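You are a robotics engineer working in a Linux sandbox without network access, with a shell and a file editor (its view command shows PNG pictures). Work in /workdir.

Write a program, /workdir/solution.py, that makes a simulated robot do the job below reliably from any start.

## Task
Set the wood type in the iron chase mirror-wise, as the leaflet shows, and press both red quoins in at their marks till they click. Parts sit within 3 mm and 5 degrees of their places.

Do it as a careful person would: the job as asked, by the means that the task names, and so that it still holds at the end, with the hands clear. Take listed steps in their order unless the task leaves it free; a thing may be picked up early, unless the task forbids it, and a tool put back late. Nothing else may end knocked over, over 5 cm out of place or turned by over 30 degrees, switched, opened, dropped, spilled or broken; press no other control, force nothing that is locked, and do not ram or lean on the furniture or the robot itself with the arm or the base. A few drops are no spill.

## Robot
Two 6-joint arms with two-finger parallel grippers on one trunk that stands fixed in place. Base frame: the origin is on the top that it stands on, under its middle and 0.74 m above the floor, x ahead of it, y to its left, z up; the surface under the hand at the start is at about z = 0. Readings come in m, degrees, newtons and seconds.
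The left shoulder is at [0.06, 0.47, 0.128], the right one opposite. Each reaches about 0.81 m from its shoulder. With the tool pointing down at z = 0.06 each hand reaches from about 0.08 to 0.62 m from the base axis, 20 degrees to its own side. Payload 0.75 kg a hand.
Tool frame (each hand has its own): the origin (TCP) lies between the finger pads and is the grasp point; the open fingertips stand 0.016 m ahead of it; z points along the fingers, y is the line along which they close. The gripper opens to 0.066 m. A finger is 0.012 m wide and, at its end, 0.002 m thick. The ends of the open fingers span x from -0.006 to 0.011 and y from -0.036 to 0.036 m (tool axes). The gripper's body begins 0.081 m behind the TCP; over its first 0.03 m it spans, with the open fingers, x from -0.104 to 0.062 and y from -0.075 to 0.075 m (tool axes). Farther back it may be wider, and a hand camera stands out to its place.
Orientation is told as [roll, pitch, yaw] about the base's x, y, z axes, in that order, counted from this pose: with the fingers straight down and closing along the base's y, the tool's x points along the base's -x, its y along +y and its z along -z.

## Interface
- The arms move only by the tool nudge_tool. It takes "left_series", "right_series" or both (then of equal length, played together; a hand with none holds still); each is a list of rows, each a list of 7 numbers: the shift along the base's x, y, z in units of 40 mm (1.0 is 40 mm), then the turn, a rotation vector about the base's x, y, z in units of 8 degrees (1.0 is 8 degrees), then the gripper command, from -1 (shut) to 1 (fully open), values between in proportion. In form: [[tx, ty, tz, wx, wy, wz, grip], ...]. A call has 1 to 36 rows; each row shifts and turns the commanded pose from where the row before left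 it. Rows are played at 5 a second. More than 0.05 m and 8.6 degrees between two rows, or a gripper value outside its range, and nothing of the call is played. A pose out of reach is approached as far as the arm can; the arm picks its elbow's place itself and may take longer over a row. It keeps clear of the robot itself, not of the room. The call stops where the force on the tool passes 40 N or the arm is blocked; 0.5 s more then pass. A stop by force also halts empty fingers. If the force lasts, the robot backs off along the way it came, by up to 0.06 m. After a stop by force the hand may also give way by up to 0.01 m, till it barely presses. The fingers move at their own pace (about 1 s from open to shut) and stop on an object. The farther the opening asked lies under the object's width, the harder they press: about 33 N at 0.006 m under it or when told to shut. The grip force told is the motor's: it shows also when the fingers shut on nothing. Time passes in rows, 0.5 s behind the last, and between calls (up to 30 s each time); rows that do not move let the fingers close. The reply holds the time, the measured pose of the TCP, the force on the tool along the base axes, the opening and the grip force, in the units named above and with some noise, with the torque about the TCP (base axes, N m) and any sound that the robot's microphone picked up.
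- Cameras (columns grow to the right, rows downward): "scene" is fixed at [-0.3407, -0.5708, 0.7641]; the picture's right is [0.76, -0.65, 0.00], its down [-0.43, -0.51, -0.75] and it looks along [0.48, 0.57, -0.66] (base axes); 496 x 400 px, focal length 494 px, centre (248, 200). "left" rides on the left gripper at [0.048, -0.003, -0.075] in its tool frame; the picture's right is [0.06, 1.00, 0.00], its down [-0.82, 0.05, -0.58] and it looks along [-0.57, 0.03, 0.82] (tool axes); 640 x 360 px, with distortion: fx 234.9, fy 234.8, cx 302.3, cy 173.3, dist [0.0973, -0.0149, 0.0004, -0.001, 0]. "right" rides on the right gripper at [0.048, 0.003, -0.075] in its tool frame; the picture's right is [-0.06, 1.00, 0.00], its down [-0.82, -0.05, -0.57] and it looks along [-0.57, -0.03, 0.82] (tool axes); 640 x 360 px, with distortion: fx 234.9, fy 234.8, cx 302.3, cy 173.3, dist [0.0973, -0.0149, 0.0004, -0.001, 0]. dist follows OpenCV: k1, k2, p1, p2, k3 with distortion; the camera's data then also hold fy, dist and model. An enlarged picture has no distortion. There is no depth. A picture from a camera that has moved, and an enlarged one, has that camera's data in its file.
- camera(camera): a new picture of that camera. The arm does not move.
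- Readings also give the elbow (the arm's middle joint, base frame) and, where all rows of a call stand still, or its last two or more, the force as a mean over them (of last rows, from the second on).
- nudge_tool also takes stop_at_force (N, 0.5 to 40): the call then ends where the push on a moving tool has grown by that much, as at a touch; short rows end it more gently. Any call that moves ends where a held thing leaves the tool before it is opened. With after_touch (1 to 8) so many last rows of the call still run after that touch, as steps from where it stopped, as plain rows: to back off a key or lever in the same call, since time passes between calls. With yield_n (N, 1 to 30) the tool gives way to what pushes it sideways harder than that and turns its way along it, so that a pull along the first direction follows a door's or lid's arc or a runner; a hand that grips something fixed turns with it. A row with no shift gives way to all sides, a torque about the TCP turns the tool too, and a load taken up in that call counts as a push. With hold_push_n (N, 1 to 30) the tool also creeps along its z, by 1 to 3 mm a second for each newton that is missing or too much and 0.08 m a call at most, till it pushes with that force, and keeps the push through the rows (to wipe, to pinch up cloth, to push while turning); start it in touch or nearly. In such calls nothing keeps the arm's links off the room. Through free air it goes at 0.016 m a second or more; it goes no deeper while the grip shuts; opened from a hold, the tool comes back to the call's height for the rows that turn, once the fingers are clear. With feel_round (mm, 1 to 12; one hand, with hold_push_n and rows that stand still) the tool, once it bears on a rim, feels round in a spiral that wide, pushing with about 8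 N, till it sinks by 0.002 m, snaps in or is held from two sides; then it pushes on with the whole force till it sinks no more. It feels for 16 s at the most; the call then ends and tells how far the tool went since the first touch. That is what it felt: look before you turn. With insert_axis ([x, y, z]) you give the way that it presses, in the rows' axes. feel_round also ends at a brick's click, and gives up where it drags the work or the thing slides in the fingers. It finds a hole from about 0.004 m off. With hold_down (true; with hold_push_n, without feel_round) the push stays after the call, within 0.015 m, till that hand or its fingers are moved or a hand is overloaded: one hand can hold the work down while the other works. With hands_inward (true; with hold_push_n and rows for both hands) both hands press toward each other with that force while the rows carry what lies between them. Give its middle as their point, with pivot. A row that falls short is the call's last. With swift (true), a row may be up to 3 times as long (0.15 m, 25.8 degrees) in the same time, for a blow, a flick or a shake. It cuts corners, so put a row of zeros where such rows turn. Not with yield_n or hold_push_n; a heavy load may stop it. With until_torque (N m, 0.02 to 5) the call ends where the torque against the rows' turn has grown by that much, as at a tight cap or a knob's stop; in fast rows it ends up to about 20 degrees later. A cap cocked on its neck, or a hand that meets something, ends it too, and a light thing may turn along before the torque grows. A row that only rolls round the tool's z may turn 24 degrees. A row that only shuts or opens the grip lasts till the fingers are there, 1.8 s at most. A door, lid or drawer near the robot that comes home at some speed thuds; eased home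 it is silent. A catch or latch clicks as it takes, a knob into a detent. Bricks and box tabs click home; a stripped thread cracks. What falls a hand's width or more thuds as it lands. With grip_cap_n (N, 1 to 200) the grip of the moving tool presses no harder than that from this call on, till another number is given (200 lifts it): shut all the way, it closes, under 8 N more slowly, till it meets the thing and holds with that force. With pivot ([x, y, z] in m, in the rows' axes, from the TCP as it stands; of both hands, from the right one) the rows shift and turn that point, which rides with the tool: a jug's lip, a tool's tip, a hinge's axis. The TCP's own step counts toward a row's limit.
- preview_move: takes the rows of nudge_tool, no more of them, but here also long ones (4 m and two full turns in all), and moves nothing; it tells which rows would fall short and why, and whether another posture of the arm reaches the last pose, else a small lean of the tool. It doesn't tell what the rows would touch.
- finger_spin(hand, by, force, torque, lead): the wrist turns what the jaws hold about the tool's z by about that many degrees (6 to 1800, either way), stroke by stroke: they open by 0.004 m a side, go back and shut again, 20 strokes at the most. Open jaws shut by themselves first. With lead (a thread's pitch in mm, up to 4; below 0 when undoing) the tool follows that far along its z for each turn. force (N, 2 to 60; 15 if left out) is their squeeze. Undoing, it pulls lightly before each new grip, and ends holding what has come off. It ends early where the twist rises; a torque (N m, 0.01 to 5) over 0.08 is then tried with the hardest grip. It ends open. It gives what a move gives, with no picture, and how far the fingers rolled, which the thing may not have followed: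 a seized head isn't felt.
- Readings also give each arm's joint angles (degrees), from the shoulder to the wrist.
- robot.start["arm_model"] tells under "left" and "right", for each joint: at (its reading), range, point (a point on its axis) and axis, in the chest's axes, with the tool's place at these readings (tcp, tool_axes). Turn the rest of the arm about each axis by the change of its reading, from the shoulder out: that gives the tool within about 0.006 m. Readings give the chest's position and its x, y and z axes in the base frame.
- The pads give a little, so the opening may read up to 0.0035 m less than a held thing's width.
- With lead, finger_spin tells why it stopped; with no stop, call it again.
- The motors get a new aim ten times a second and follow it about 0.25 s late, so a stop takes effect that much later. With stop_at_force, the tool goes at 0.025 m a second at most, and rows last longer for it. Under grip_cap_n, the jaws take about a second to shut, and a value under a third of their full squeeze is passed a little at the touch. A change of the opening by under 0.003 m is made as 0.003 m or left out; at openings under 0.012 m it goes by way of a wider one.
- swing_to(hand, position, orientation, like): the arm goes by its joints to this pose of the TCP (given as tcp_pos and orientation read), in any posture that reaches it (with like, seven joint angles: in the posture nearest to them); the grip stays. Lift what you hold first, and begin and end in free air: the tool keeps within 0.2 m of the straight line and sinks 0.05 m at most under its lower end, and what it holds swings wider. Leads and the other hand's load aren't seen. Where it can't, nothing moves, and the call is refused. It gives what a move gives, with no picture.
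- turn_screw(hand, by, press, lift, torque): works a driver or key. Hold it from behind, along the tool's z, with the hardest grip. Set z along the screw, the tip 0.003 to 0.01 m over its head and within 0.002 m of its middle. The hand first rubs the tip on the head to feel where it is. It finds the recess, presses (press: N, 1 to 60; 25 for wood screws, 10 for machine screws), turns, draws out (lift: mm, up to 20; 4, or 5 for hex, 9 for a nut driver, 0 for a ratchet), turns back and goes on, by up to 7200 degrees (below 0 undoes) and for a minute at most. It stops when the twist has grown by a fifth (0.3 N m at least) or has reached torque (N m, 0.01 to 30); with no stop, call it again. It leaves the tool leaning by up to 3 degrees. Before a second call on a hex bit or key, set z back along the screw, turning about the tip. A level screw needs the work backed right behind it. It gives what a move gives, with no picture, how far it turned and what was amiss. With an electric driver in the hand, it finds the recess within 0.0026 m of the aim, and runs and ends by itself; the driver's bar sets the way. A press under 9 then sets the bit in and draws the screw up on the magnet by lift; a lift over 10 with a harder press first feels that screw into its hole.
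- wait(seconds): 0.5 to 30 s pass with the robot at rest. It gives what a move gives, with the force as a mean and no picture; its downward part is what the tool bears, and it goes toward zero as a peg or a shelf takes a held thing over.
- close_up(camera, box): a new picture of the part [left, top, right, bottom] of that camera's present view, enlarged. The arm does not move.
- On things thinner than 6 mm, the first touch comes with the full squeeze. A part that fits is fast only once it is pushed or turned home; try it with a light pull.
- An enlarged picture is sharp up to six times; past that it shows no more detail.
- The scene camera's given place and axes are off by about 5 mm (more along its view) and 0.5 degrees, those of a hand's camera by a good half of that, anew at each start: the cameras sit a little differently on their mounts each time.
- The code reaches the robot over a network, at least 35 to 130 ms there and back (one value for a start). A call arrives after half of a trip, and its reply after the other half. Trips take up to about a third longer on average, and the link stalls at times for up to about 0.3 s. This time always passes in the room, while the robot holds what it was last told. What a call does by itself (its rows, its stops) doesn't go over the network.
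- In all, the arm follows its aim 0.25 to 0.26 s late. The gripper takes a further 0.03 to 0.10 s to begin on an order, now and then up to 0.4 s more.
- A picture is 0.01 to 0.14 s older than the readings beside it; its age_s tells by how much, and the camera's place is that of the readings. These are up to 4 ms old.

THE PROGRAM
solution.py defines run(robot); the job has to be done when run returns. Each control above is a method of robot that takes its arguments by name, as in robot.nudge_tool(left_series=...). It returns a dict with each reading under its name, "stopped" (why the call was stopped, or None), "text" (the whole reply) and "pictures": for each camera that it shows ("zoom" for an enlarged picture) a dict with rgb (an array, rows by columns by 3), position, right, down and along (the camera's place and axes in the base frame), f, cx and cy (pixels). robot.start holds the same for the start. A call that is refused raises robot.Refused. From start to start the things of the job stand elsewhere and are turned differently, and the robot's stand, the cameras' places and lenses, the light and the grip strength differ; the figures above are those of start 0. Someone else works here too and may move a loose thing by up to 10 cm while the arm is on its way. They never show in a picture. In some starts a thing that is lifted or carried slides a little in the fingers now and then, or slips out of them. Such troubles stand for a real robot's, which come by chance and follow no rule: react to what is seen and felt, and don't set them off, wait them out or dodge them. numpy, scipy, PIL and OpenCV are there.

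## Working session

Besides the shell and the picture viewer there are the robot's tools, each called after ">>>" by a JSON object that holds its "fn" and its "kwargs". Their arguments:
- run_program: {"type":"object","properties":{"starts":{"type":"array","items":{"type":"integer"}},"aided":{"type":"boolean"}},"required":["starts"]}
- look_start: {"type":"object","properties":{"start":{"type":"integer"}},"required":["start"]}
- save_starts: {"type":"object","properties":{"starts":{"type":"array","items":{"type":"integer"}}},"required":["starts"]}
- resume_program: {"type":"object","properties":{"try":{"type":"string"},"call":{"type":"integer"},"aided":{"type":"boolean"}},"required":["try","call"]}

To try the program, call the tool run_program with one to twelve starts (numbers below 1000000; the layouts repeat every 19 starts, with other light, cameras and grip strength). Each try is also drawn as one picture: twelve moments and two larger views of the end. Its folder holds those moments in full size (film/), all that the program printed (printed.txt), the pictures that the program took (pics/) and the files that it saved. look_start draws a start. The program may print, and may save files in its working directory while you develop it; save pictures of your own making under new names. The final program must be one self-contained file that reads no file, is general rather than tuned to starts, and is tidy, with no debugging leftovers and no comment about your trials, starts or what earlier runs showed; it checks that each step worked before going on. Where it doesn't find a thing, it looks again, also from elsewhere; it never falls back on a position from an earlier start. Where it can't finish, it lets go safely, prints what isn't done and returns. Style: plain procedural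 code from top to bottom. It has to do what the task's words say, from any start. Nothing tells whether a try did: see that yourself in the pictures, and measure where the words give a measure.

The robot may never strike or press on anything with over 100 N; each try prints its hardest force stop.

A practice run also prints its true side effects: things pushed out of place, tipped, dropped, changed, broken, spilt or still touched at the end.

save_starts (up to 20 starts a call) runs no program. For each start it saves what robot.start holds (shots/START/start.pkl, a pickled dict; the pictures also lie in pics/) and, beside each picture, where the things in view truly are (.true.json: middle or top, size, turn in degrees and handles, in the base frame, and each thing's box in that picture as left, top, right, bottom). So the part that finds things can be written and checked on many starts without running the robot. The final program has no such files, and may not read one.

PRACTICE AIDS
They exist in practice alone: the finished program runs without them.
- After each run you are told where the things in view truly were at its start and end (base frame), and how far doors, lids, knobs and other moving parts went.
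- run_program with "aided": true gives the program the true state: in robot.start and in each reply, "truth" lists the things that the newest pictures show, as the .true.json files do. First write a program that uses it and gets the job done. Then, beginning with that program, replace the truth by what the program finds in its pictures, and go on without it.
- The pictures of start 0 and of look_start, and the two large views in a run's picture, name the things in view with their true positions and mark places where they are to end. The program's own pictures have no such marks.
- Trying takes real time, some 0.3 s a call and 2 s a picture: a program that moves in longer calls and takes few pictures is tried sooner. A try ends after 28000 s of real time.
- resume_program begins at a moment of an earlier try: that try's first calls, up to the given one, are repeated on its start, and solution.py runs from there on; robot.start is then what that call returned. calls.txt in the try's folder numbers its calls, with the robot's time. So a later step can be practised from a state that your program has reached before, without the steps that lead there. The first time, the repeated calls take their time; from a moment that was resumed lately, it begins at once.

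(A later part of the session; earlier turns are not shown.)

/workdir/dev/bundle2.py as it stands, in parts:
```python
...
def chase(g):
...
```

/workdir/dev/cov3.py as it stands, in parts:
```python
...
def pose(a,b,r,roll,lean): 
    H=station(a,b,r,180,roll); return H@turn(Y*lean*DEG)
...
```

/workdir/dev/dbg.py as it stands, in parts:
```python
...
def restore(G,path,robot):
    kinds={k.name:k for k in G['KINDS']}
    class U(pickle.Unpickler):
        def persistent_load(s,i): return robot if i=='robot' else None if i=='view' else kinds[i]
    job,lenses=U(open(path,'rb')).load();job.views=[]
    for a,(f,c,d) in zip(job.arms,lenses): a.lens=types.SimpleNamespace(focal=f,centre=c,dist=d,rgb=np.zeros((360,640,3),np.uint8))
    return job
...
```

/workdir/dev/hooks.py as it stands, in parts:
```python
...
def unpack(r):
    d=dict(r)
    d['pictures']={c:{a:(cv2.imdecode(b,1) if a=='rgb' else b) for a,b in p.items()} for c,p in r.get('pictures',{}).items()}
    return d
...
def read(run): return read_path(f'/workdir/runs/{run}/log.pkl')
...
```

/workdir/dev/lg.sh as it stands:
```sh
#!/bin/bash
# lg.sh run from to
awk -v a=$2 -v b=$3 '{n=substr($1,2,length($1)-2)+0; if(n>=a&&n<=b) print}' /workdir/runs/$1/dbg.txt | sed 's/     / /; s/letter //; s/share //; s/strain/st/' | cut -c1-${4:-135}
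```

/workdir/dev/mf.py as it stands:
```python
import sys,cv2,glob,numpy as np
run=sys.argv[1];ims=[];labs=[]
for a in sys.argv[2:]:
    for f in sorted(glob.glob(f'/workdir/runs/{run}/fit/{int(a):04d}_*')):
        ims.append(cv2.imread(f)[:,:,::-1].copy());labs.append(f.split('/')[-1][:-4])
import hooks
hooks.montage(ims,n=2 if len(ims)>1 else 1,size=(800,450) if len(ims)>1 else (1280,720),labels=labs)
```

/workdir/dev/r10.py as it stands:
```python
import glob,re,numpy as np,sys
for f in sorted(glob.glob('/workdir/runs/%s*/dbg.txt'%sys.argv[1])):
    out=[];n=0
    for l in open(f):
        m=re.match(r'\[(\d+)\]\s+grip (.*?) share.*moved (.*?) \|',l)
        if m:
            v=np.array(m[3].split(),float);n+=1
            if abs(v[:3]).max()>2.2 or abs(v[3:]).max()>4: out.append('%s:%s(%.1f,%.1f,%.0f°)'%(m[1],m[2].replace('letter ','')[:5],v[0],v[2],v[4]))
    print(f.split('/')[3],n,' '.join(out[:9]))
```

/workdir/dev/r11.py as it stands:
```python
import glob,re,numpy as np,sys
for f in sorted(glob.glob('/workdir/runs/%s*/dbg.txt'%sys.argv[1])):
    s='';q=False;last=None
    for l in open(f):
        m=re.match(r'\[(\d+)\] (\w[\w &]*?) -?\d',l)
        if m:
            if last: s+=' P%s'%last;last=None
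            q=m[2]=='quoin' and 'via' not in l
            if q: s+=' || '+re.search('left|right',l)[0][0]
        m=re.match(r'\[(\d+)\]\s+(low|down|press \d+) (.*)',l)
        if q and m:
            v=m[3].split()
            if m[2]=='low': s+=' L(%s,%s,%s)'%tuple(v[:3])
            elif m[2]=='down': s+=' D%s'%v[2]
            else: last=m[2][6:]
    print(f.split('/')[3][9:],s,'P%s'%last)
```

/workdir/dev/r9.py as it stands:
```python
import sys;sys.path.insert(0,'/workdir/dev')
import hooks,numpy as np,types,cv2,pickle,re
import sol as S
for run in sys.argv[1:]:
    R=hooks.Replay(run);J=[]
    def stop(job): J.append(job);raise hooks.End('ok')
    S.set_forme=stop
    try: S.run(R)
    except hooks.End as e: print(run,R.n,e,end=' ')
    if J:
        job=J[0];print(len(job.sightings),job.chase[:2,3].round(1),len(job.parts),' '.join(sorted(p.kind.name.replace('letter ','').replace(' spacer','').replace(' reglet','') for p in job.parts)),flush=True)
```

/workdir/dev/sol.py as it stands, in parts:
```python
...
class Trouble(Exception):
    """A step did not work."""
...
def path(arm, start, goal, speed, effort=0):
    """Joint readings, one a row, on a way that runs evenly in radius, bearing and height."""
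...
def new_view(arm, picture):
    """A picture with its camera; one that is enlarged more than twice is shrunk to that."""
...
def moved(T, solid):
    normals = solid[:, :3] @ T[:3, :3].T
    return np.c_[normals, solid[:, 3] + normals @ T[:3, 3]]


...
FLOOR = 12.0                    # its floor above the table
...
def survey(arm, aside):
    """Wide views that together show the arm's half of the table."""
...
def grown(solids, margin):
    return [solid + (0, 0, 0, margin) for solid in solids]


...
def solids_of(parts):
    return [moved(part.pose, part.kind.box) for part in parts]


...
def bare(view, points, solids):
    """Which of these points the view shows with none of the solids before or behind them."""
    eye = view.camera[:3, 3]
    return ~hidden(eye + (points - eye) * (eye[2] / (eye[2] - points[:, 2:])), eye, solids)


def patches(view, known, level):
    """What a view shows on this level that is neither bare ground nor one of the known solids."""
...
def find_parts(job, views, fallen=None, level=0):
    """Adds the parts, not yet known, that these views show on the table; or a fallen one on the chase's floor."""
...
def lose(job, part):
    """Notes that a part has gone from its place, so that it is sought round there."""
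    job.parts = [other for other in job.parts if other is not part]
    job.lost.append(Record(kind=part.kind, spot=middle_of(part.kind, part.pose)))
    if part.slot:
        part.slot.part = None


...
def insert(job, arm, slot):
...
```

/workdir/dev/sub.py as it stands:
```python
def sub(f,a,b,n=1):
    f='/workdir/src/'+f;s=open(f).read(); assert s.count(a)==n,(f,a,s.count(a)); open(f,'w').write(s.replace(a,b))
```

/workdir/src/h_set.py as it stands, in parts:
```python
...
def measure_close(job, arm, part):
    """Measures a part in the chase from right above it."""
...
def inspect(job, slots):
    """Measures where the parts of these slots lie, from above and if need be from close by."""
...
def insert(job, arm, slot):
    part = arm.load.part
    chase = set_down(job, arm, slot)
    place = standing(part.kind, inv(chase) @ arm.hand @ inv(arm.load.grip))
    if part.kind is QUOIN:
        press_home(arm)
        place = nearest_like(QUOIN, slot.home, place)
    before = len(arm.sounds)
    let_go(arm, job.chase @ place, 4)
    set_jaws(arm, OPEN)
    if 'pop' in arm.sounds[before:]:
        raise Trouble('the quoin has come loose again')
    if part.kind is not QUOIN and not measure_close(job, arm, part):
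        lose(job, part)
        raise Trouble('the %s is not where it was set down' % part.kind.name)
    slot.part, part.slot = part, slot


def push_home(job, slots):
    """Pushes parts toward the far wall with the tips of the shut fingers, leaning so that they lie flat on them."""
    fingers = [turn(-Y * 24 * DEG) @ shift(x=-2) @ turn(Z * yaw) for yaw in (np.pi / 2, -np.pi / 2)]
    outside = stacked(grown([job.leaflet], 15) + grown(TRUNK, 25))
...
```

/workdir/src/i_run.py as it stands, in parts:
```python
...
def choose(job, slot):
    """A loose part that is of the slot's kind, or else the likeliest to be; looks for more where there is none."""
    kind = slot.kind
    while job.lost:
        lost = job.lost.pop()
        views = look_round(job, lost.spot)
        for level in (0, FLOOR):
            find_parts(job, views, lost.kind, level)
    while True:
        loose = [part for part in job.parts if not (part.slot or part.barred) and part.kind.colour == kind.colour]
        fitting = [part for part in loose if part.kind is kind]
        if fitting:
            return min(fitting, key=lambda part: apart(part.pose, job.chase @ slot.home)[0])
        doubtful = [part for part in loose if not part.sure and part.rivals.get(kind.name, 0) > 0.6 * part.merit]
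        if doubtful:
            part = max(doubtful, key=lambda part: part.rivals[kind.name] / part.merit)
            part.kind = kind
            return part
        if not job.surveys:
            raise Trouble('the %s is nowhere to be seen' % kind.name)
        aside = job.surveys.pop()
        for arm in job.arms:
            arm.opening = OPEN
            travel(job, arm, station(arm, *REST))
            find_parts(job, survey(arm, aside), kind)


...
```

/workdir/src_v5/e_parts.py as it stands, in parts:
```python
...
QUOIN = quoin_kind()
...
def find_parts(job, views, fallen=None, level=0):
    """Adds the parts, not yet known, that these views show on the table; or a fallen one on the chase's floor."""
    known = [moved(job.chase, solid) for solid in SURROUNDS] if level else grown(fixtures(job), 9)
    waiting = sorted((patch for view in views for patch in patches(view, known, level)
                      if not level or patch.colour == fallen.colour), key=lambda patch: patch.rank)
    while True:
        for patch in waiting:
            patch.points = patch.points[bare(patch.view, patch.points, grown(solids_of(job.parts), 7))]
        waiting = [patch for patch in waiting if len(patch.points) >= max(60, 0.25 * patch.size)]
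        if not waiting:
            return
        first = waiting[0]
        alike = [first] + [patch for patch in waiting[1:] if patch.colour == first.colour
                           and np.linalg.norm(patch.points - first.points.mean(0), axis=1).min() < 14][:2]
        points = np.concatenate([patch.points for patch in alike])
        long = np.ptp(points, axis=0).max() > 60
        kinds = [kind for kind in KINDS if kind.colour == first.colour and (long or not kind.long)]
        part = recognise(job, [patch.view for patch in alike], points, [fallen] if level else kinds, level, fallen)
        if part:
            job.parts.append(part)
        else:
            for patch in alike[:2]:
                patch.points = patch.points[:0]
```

View /workdir/view/a.png

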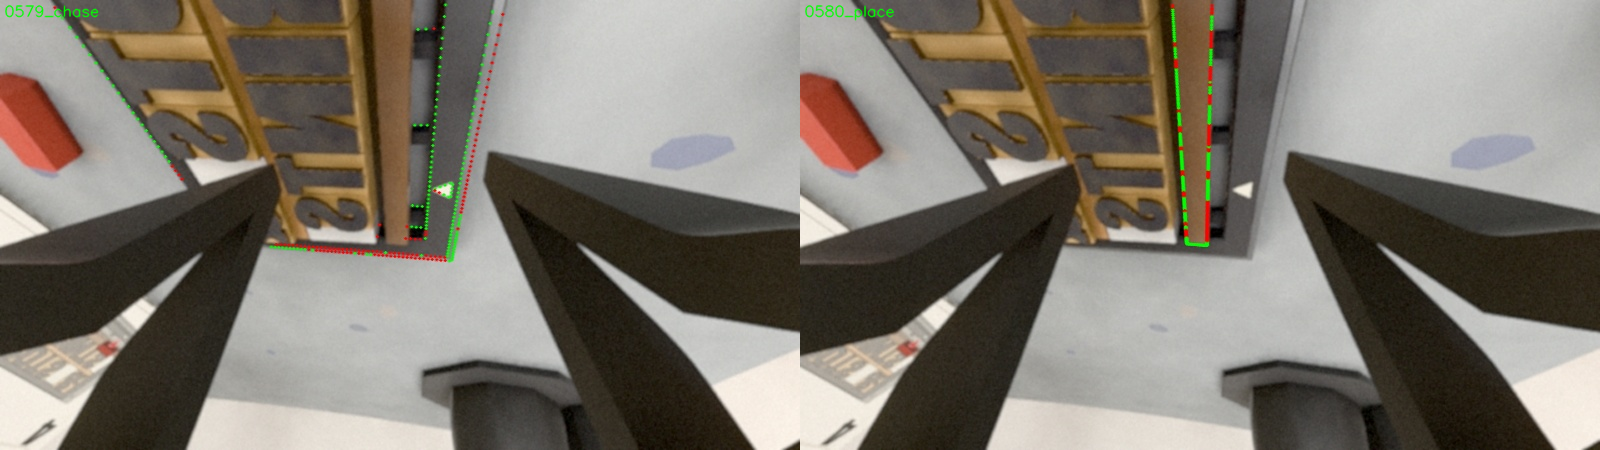

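View /workdir/view/b.png

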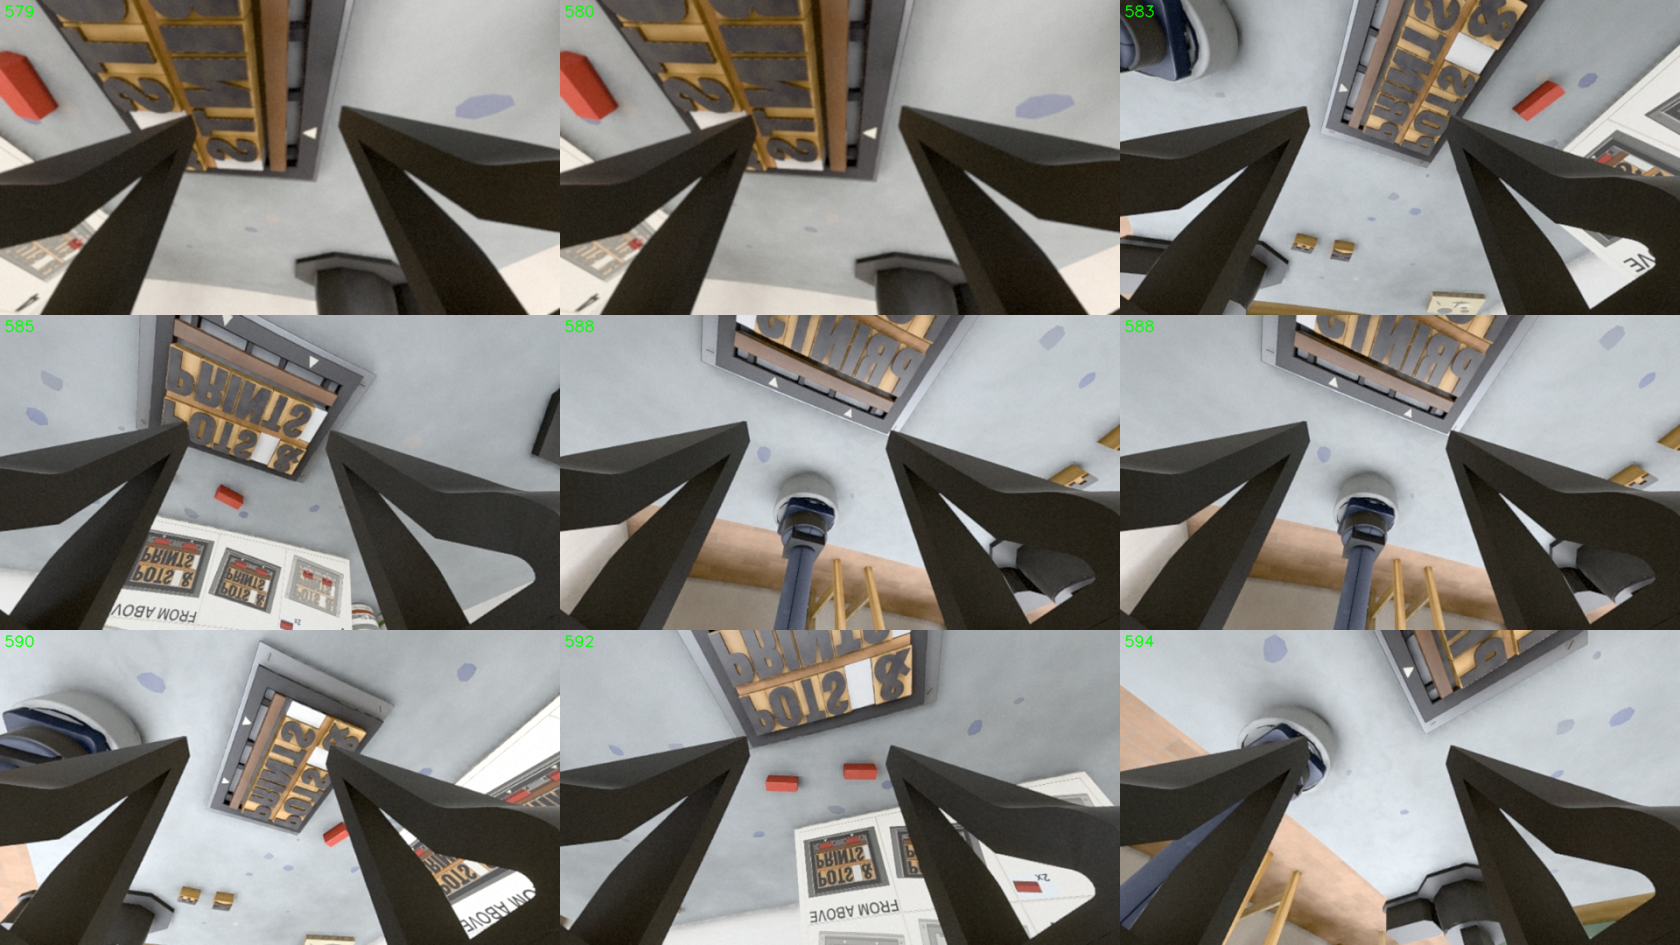

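```bash
cd /workdir && ls runs/030_start1043/jobs | tail -18 | head -8; cat > dev/r12.py <<'EOF'
import sys;sys.path.insert(0,'/workdir/dev')
import hooks,dbg,numpy as np,types,cv2,pickle,re
import sol as S
run='030_start1043';L=hooks.read(run)
job=dbg.restore(vars(S),f'/workdir/runs/{run}/jobs/0580.pkl',None)
views=[]
for n in (583,585,588,590,592,594):
    name,p=list(hooks.unpack(L[n][2])['pictures'].items())[0];arm=job.arms[name=='right'];arm.width=66
    views.append(S.new_view(arm,p))
known=[S.moved(job.chase,s) for s in S.SURROUNDS]
for v in views:
    for p in S.patches(v,known,S.FLOOR):
        b=S.bare(v,p.points,S.grown(S.solids_of(job.parts),7))
        print(p.colour,p.size,b.sum(),(p.points.mean(0)-job.chase[:3,3]).round(),np.ptp(p.points,axis=0))
    print()
r0=S.recognise
def rec(*a):
    r=r0(*a);print('rec',len(a[1]),len(a[2]),r and r.merit);return r
S.recognise=rec
S.find_parts(job,views,S.THICK,S.FLOOR);print([p.kind.name for p in job.parts if not p.slot])
EOF
python3 dev/r12.py; python3 - <<'EOF'
import sys;sys.path.insert(0,'/workdir/dev')
import hooks
L=hooks.read('030_start2003')
for n in range(537,543): print(n,L[n][0],L[n][2].get('right_tcp_pos'),L[n][2].get('right_orientation'),L[n][2].get('right_wrist_force'),L[n][2].get('right_width'),L[n][2]['text'][:100].replace('\n',' / '))
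for n in range(547,554): print(n,L[n][0],L[n][2].get('right_tcp_pos'),L[n][2].get('right_orientation'),L[n][2].get('right_wrist_force'),L[n][2].get('right_width'))
EOF
```

```text
0250.pkl
0276.pkl
0300.pkl
0309.pkl
0311.pkl
0334.pkl
0356.pkl
0361.pkl
wood 8624 1406 [  1. -10.  12.] [108. 164.   0.]
grey 575 0 [40. 36. 12.] [31. 18.  0.]

wood 10175 1873 [-5. -1. 12.] [109. 164.   0.]
grey 515 0 [40. 38. 12.] [30. 16.  0.]
grey 192 0 [-11.  79.  12.] [36.  6.  0.]

wood 4831 1196 [-21. -10.  12.] [ 88. 165.   0.]

wood 9695 1860 [-5.  2. 12.] [110. 163.   0.]
grey 145 0 [28. 33. 12.] [10. 17.  0.]
grey 375 0 [-12.  77.  12.] [37. 10.  0.]

wood 5369 0 [ 22. -11.  12.] [ 89. 164.   0.]
grey 665 0 [41. 38. 12.] [34. 18.  0.]

wood 1918 575 [-25. -61.  12.] [87. 60.  0.]

rec 1 575 None
['letter E', 'letter K', 'quoin', 'quoin', 'narrow spacer', 'wide spacer']
537 nudge_tool [0.4728, -0.022, 0.0456] [-0.2, 17.0, -83.4] [-9.7, -9.1, -2.5] 0.027 time_s: 966.7 / left_tcp_pos: [0.339, 0.4599, 0.167] / left_orientation: [6.0, 1.9, -8.5] / left_wrist_for
538 camera None None None None taken
539 nudge_tool [0.4748, -0.0205, 0.0231] [-0.4, 16.7, -83.8] [11.7, 11.0, 0.6] 0.027 time_s: 968.5 / left_tcp_pos: [0.339, 0.4599, 0.167] / left_orientation: [6.0, 1.9, -8.5] / left_wrist_for
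540 nudge_tool [0.4734, -0.0224, 0.0261] [-0.2, 17.0, -83.6] [-8.4, -7.3, -2.4] 0.027 time_s: 970.1 / left_tcp_pos: [0.339, 0.4599, 0.167] / left_orientation: [6.0, 1.9, -8.5] / left_wrist_for
541 nudge_tool [0.4732, -0.0221, 0.0227] [-0.6, 16.7, -83.9] [12.1, 11.1, 0.3] 0.027 time_s: 971.6 / left_tcp_pos: [0.339, 0.4599, 0.167] / left_orientation: [6.0, 1.9, -8.5] / left_wrist_for
542 nudge_tool [0.4756, -0.0204, 0.0334] [0.3, 17.2, -83.0] [-13.6, -12.2, -0.7] 0.027 time_s: 973.1 / left_tcp_pos: [0.339, 0.4599, 0.167] / left_orientation: [6.0, 1.9, -8.5] / left_wrist_for
547 nudge_tool [0.4751, -0.0202, 0.0453] [-0.1, 16.8, -83.2] [9.2, 8.7, 0.6] 0.027
548 camera None None None None
549 nudge_tool [0.4748, -0.0195, 0.0281] [0.0, 17.0, -83.3] [-11.6, -9.5, -2.0] 0.027
550 nudge_tool [0.4742, -0.0222, 0.0255] [-0.2, 16.8, -83.8] [-9.0, -7.7, -2.3] 0.027
551 nudge_tool [0.474, -0.0225, 0.0258] [-0.3, 16.6, -83.7] [1.1, 1.2, -1.3] 0.027
552 nudge_tool [0.4745, -0.0207, 0.0261] [-0.3, 16.8, -83.7] [3.1, 2.3, 0.0] 0.027
553 nudge_tool [0.474, -0.0216, 0.0222] [-0.4, 16.8, -83.7] [15.3, 13.4, 1.6] 0.0115
```

```bash
cd /workdir && python3 - <<'EOF'
import sys;sys.path.insert(0,'dev')
from sub import sub
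sub('e_parts.py','''len(patch.points) >= max(60, 0.25 * patch.size)]''','''len(patch.points) >= np.clip(0.25 * patch.size, 60, 300)]''')
sub('h_set.py','''    if part.kind is not QUOIN and not measure_close(job, arm, part):
        lose(job, part)
        raise Trouble('the %s is not where it was set down' % part.kind.name)
    slot.part, part.slot = part, slot
''','''    slot.part, part.slot = part, slot
    if part.kind is not QUOIN and not measure_close(job, arm, part):
        inspect(job, [slot])
    if slot.part is None:
        raise Trouble('the %s is not where it was set down' % part.kind.name)
''')
sub('i_run.py','''            find_parts(job, survey(arm, aside), kind)
''','''            views = survey(arm, aside)
            for level in (0, FLOOR):
                find_parts(job, views, kind, level)
''')
EOF
dev/build.sh dev/t4.py; python3 dev/r12.py | tail -5; python3 dev/r11.py 030; python3 dev/r10.py 030; python3 dev/r6.py 030
```

```text
wood 1918 575 [-25. -61.  12.] [87. 60.  0.]

rec 3 4475 698.3514009335684
['letter E', 'letter K', 'quoin', 'quoin', 'narrow spacer', 'wide spacer', 'thick reglet']
1043  PNone
2001  || r L(1.0,-5.2,2.3) D1.6 P7 || r || r L(1.1,-5.2,1.9) D1.6 P15 PNone
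2002  || l L(-0.4,-0.9,0.5) D1.4 P11 || l L(0.1,-1.1,1.1) D1.9 P19 PNone
2003  || l L(-0.0,-2.9,2.2) D1.5 P11 || r L(0.1,-6.2,2.0) D1.7 P11 PNone
2004  || r L(-1.4,-3.3,2.2) D1.6 P7 || r L(-1.4,-4.9,1.8) D1.6 P11 PNone
2005  || l L(-0.8,-2.4,1.5) D1.8 P11 || r L(-1.9,-4.5,1.5) D1.3 P15 PNone
2006  || r L(-0.3,-5.4,1.3) D1.6 P11 || r L(-0.4,-3.5,0.4) D1.6 P11 PNone
2007  || r L(1.4,-4.6,2.0) D1.4 P11 || r L(1.7,-5.4,2.8) D2.5 P11 PNone
2008  || l L(0.3,-2.4,2.3) D1.4 P11 || r L(1.3,-5.5,3.1) D2.9 P7 PNone
2009  || l L(-0.4,-3.0,2.0) D1.4 P11 || r L(-1.8,-4.0,1.5) D1.6 P15 PNone
2010  || r L(0.6,-5.3,1.7) D1.3 P11 || r L(0.5,-4.4,1.7) D1.1 P7 PNone
2011  || l L(0.1,-2.7,2.2) D1.4 P11 || l L(-0.3,-2.4,1.3) D1.8 P19 PNone
030_start1043 34 
030_start2001 40 197:T(0.2,-3.5,-1°) 280:thin (2.3,-0.1,-0°) 371:T(0.2,-4.1,-1°)
030_start2002 48 384:S(-0.2,-3.6,0°) 409:T(0.1,-2.5,-0°) 514:P(-4.0,-0.9,34°)
030_start2003 38 153:wide (0.0,-2.3,2°) 178:S(0.0,-3.2,1°) 616:quoin(1.8,-2.7,-2°)
030_start2004 46 680:quoin(-0.0,-2.4,0°)
030_start2005 40 503:R(-2.3,0.0,0°)
030_start2006 48 
030_start2007 46 
030_start2008 38 149:wide (-0.2,-3.9,2°) 416:I(0.2,-2.9,0°)
030_start2009 44 
030_start2010 49 309:thin (2.3,-0.1,-0°) 577:thick(-5.5,-0.3,-6°)
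030_start2011 44 
('chase', '') 481 [0.48 0.57 0.68 0.76] [(0.42, 589, '030_2008:270'), (0.45, 469, '030_2005:236'), (0.45, 472, '030_2007:285'), (0.45, 613, '030_1043:275')]
('grip', 'letter') 298 [0.8  0.84 0.87 0.89] [(0.76, 167, '030_2007:466'), (0.79, 322, '030_2007:261'), (0.79, 349, '030_2009:399'), (0.8, 318, '030_2009:229')]
('grip', 'quoin') 113 [0.6  0.66 0.76 0.84] [(0.59, 290, '030_2001:677'), (0.6, 287, '030_2008:628'), (0.63, 271, '030_2004:771'), (0.63, 276, '030_2003:630')]
('grip', 'reglet') 52 [0.68 0.71 0.77 0.82] [(0.66, 226, '030_2010:577'), (0.69, 220, '030_2007:585'), (0.7, 203, '030_2003:281'), (0.72, 202, '030_2004:299')]
('grip', 'spacer') 52 [0.69 0.74 0.82 0.86] [(0.64, 136, '030_2010:344'), (0.73, 92, '030_2002:151'), (0.74, 140, '030_2006:401'), (0.74, 162, '030_2001:146')]
('identify', 'letter') 162 [0.   0.76 0.82 0.85] [(0.0, 171, '030_2002:358'), (0.0, 183, '030_2007:238'), (0.0, 185, '030_2004:437'), (0.0, 256, '030_2006:418')]
('identify', 'quoin') 58 [0.34 0.77 0.88 0.95] [(0.0, 53, '030_2001:562'), (0.59, 338, '030_2009:726'), (0.76, 292, '030_2001:650'), (0.77, 244, '030_2009:620')]
('identify', 'reglet') 27 [0.73 0.8  0.84 0.87] [(0.71, 360, '030_2009:270'), (0.8, 400, '030_1043:280'), (0.81, 347, '030_2004:289'), (0.83, 360, '030_2010:303')]
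('identify', 'spacer') 26 [0.8  0.82 0.89 0.93] [(0.8, 210, '030_2004:141'), (0.82, 116, '030_2006:374'), (0.82, 136, '030_2002:140'), (0.87, 210, '030_2009:144')]
('place', 'letter') 410 [0.59 0.63 0.71 0.75] [(0.44, 267, '030_2005:327'), (0.45, 142, '030_2001:433'), (0.5, 279, '030_2004:284'), (0.51, 329, '030_2004:586')]
('place', 'reglet') 50 [0.52 0.64 0.71 0.8 ] [(0.52, 250, '030_1043:580'), (0.53, 249, '030_1043:580'), (0.64, 296, '030_2011:574'), (0.65, 306, '030_2003:588')]
('place', 'spacer') 74 [0.81 0.84 0.91 0.93] [(0.77, 210, '030_2009:165'), (0.82, 136, '030_2002:163'), (0.83, 182, '030_2006:195'), (0.83, 210, '030_2001:161')]
('second', 'letter') 151 [0.38 0.83 0.86 0.88] [(0.0, 366, '030_2002:354'), (0.0, 397, '030_2004:432'), (0.75, 296, '030_2006:509'), (0.77, 296, '030_1043:428')]
('second', 'quoin') 56 [0.73 0.75 0.86 0.93] [(0.72, 338, '030_2006:758'), (0.73, 282, '030_2011:610'), (0.73, 338, '030_2001:623'), (0.76, 338, '030_2006:682')]
('second', 'reglet') 27 [0.68 0.76 0.84 0.85] [(0.66, 267, '030_2010:305'), (0.75, 271, '030_2009:272'), (0.78, 265, '030_2007:301'), (0.78, 266, '030_2004:291')]
('second', 'spacer') 26 [0.79 0.81 0.86 0.9 ] [(0.79, 210, '030_2004:143'), (0.8, 210, '030_2001:142'), (0.85, 136, '030_2002:142'), (0.85, 210, '030_2007:140')]
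```

```bash
cd /workdir && (time python3 dev/r9.py 030_start1043 030_start2001 030_start2002 030_start2003 030_start2004 030_start2005 > /tmp/o1 & python3 dev/r9.py 030_start2006 030_start2007 030_start2008 030_start2009 030_start2010 030_start2011 > /tmp/o2; wait); cat /tmp/o1 /tmp/o2; grep -h "^\[11.\] \[" runs/030_*/dbg.txt | python3 -c "
import sys
for l in sys.stdin: print(l.count('('),end=' ')"
```

```text
030_start1043 112 ok 17 [238.8  51.2] 19 & E I K N O P P R S S T T narrow quoin quoin thick thin wide
030_start2001 112 ok 17 [291.9 -48.8] 19 & E I K N O P P R S S T T narrow quoin quoin thick thin wide
030_start2002 112 ok 17 [283.6   1.8] 19 & E I K N O P P R S S T T narrow quoin quoin thick thin wide
030_start2003 112 ok 17 [287.5  -6.7] 19 & E I K N O P P R S S T T narrow quoin quoin thick thin wide
030_start2004 112 ok 17 [ 285.2 -101.3] 19 & E I K N O P P R S S T T narrow quoin quoin thick thin wide
030_start2005 112 ok 17 [282.6   1.1] 19 & E I K N O P P R S S T T narrow quoin quoin thick thin wide
030_start2006 112 ok 17 [ 282.5 -100.5] 19 & E I K N O P P R S S T T narrow quoin quoin thick thin wide
030_start2007 112 ok 17 [ 290.9 -100.1] 19 & E I K N O P P R S S T T narrow quoin quoin thick thin wide
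030_start2008 112 ok 17 [284.5  -5.8] 19 & E I K N O P P R S S T T narrow quoin quoin thick thin wide
030_start2009 112 ok 17 [286.5  -0.9] 19 & E I K N O P P R S S T T narrow quoin quoin thick thin wide
030_start2010 112 ok 17 [ 230.9 -151.8] 19 & E I K N O P P R S S T T narrow quoin quoin thick thin wide
030_start2011 112 ok 17 [288.1 103.2] 20 & E I K N O P P R S S T T narrow quoin quoin thick thin thin wide
19 19 19 19 19 19 19 19 19 19 19 20 
real	6m11.108s
user	6m2.926s
sys	0m3.771s
```

```bash
cd /workdir && grep "^\[11.\] \[" runs/030_start2011/dbg.txt; dev/lg.sh 030_start2002 500 545; python3 - <<'EOF'
import sys;sys.path.insert(0,'/workdir/dev')
import hooks,dbg,glob,numpy as np
import sol as S
L=hooks.read('030_start2002')
for n in range(508,516): print(n,L[n][0],L[n][2].get('left_tcp_pos'),L[n][2].get('left_orientation'),L[n][2].get('left_wrist_force'),L[n][2].get('left_width'),L[n][2].get('left_joint angles'))
for run in sorted(glob.glob('runs/030*')):
    job=dbg.restore(vars(S),sorted(glob.glob(run+'/jobs/*.pkl'))[-1],None)
    print(run[-4:],[(p.kind.name,*p.pose[:2,3].round().astype(int).tolist(),round(p.merit)) for p in job.parts if not p.slot])
EOF
python3 dev/mf.py 030_start2002 507 508 509 510 511 512 513 514 515 516 517
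```

```text
[112] [('&', 120, 197), ('S', 98, 327), ('T', 117, -304), ('T', 336, 378), ('O', 125, 102), ('N', 120, -89), ('R', 410, -60), ('P', 456, 306), ('E', 232, -281), ('quoin', 425, 221), ('quoin', 428, 60), ('S', 219, -89), ('P', 131, -193), ('I', 321, -43), ('K', 307, -282), ('thick reglet', 312, -167), ('thin reglet', 292, 524), ('thin reglet', 600, -619), ('wide spacer', 448, 378), ('narrow spacer', 299, 293)]
[500] chase  0.77 n 349 st 0.2 | 0.2 0.6 -0.6 0.0 0.1 0.2
[501] place R 0.82 n 382 st 2.0 | -18.5 -43.9 0.4 0.1 -0.1 -90.0
[503] P 145.8 373.8 0.1 0.0 0.2 16.4 left cost 8.0 grip 0.0 0.0 11.5 21.1 -21.1 88.2 via 150.4 63.4 0.0 0.0 0.0 -0.6 t 1201
[507] identify P 0.90 n 289 st 0.2 | 144.7 373.6 0.0 -0.0 0.1 16.1
[509] second P 0.90 n 289 st 0.2 | 144.5 373.6 -0.3 -0.0 0.0 16.1
[514] grip P 0.85 n 237 st 24.5 | moved -4.0 -0.2 -0.9 -1.7 33.8 0.2 | grip -0.1 2.1 15.1 48.6 -45.9 80.9 w 26.8
[514] !! Trouble: a place is out of the reach of the left arm
[517] grip P 0.92 n 236 st 0.1 | moved -0.0 0.0 0.1 -0.1 0.2 0.2 | grip -0.1 2.2 15.0 48.9 -45.8 80.7 w 26.8
[522] P 374.2 139.7 21.0 -89.5 -11.6 11.6 left cost 12.8 grip 0.0 -8.0 11.5 42.1 42.1 -82.7 via 109.5 76.3 0.0 0.0 0.0 156.6 t 1239
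[526] identify P 0.94 n 165 st 0.8 | 374.5 139.4 19.9 -89.0 -11.8 11.7
[528] second P 0.87 n 157 st 0.7 | 374.6 138.7 20.1 -88.9 -11.9 11.7
[532] grip P 0.91 n 78 st 0.5 | moved -0.9 -0.0 0.2 0.1 0.2 0.1 | grip 0.0 -8.9 10.7 42.0 42.1 -82.8 w 26.8
[538] grip P 0.92 n 78 st 0.0 | moved -0.0 -0.0 -0.0 0.0 0.1 0.1 | grip 0.0 -9.0 10.7 41.8 42.1 -82.9 w 26.8
508 nudge_tool [0.1448, 0.3574, 0.0431] [-0.5, 24.9, -72.2] [2.4, -1.4, 0.6] 0.0421 [59.8, -9.8, 0.0, 144.1, -5.1, 70.2, -9.7]
509 close_up None None None None None
510 nudge_tool [0.1436, 0.3598, 0.0223] [-0.3, 25.4, -72.1] [-1.2, 0.0, -0.6] 0.0421 [59.8, -5.8, 0.0, 145.8, -5.4, 65.1, -8.8]
511 nudge_tool [0.1445, 0.359, 0.0218] [-0.4, 25.2, -72.3] [-0.9, 2.0, -0.5] 0.0421 [59.8, -5.8, 0.0, 145.8, -5.4, 64.8, -9.1]
512 nudge_tool [0.1447, 0.359, 0.0219] [-0.4, 25.2, -72.3] [0.5, -3.5, 0.5] 0.0268 [59.8, -5.8, 0.0, 145.8, -5.5, 64.8, -9.1]
513 nudge_tool [0.1468, 0.3572, 0.0668] [-0.4, 24.7, -72.7] [3.5, -5.6, -4.2] 0.0268 [59.6, -13.7, 0.0, 141.8, -5.2, 76.2, -10.7]
514 close_up None None None None None
515 nudge_tool [0.3722, 0.1577, 0.0843] [-1.4, -30.8, -74.0] [0.6, -0.3, 0.6] 0.0268 [36.4, 8.8, 0.0, 113.3, 32.5, 38.2, -60.5]
1043 [('letter E', 178, -332, 278), ('letter K', 255, -332, 328), ('quoin', 390, 72, 251), ('quoin', 381, -40, 213), ('narrow spacer', 619, 499, 32), ('wide spacer', 616, 587, 37)]
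2001 [('letter K', 319, -434, 371), ('letter E', 241, -434, 387)]
2002 [('letter E', 233, -386, 366), ('letter K', 311, -386, 428)]
2003 [('letter E', 228, -388, 347), ('letter K', 305, -390, 453)]
2004 [('letter K', 309, -483, 444), ('letter E', 230, -483, 449)]
2005 [('letter E', 224, -382, 311), ('letter K', 301, -384, 267)]
2006 [('letter K', 303, -485, 389), ('letter E', 224, -485, 377)]
2007 [('letter K', 315, -484, 349), ('letter E', 236, -484, 329)]
2008 [('letter E', 221, -388, 330), ('letter K', 300, -391, 387)]
2009 [('letter E', 228, -384, 331), ('letter K', 306, -385, 412)]
2010 [('letter E', 176, -535, 433), ('letter K', 253, -535, 367)]
2011 [('letter E', 232, -281, 321), ('letter K', 307, -282, 365), ('thin reglet', 600, -619, 69)]
```

View /workdir/view/a.png

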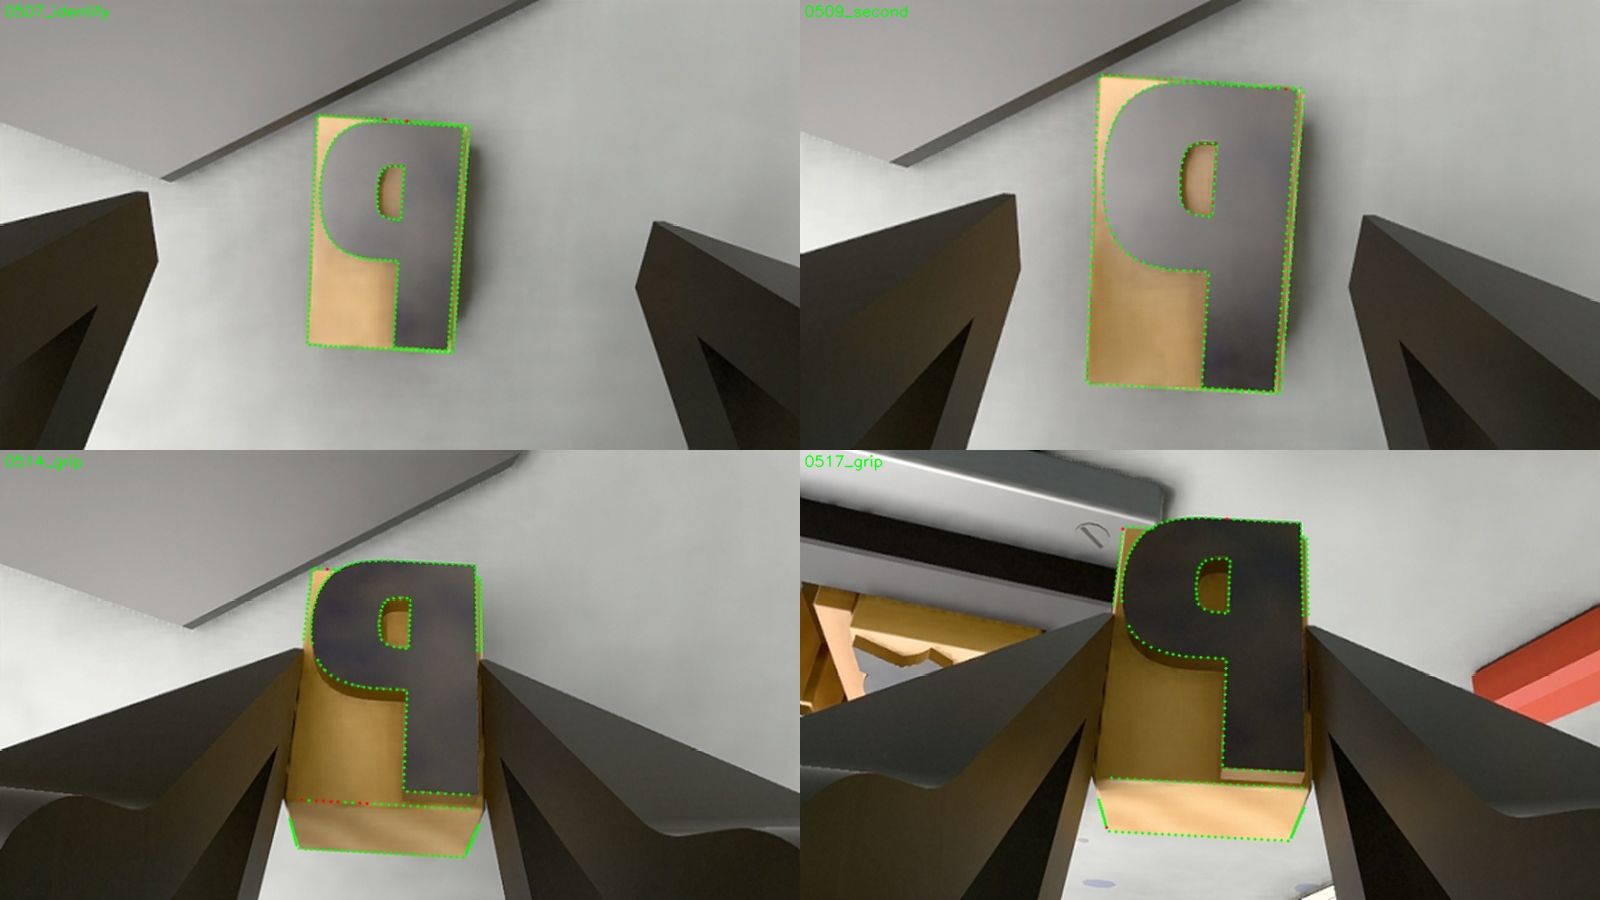

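```bash
cd /workdir; ls; wc -l src/*.py; cat dev/build.sh; cat dev/t4.py
```

```text
__pycache__
dev
fallback_v1.py
pics
runs
shots
solution.py
src
src_v1
src_v2
src_v3
src_v4
src_v5
start0
view
   78 src/a_head.py
  221 src/b_arm.py
  263 src/c_see.py
  170 src/d_chase.py
  305 src/e_parts.py
  291 src/f_plan.py
  154 src/g_hand.py
  187 src/h_set.py
  222 src/i_run.py
 1891 total
#!/bin/bash
# build.sh [tail file]: joins the sources; with a tail file the result is a development build
cd /workdir; cat src/[a-y]_*.py > dev/sol.py
if [ -n "$1" ]; then cat dev/sol.py $1 > solution.py; else grep -vE '^\s+(note|trace|tell)\(' dev/sol.py | sed 's/, hit=hit//' > solution.py; fi
python3 -m py_compile solution.py


import sys; sys.path.insert(0,'/workdir/dev')
import hooks, dbg
dbg.attach(globals())
```

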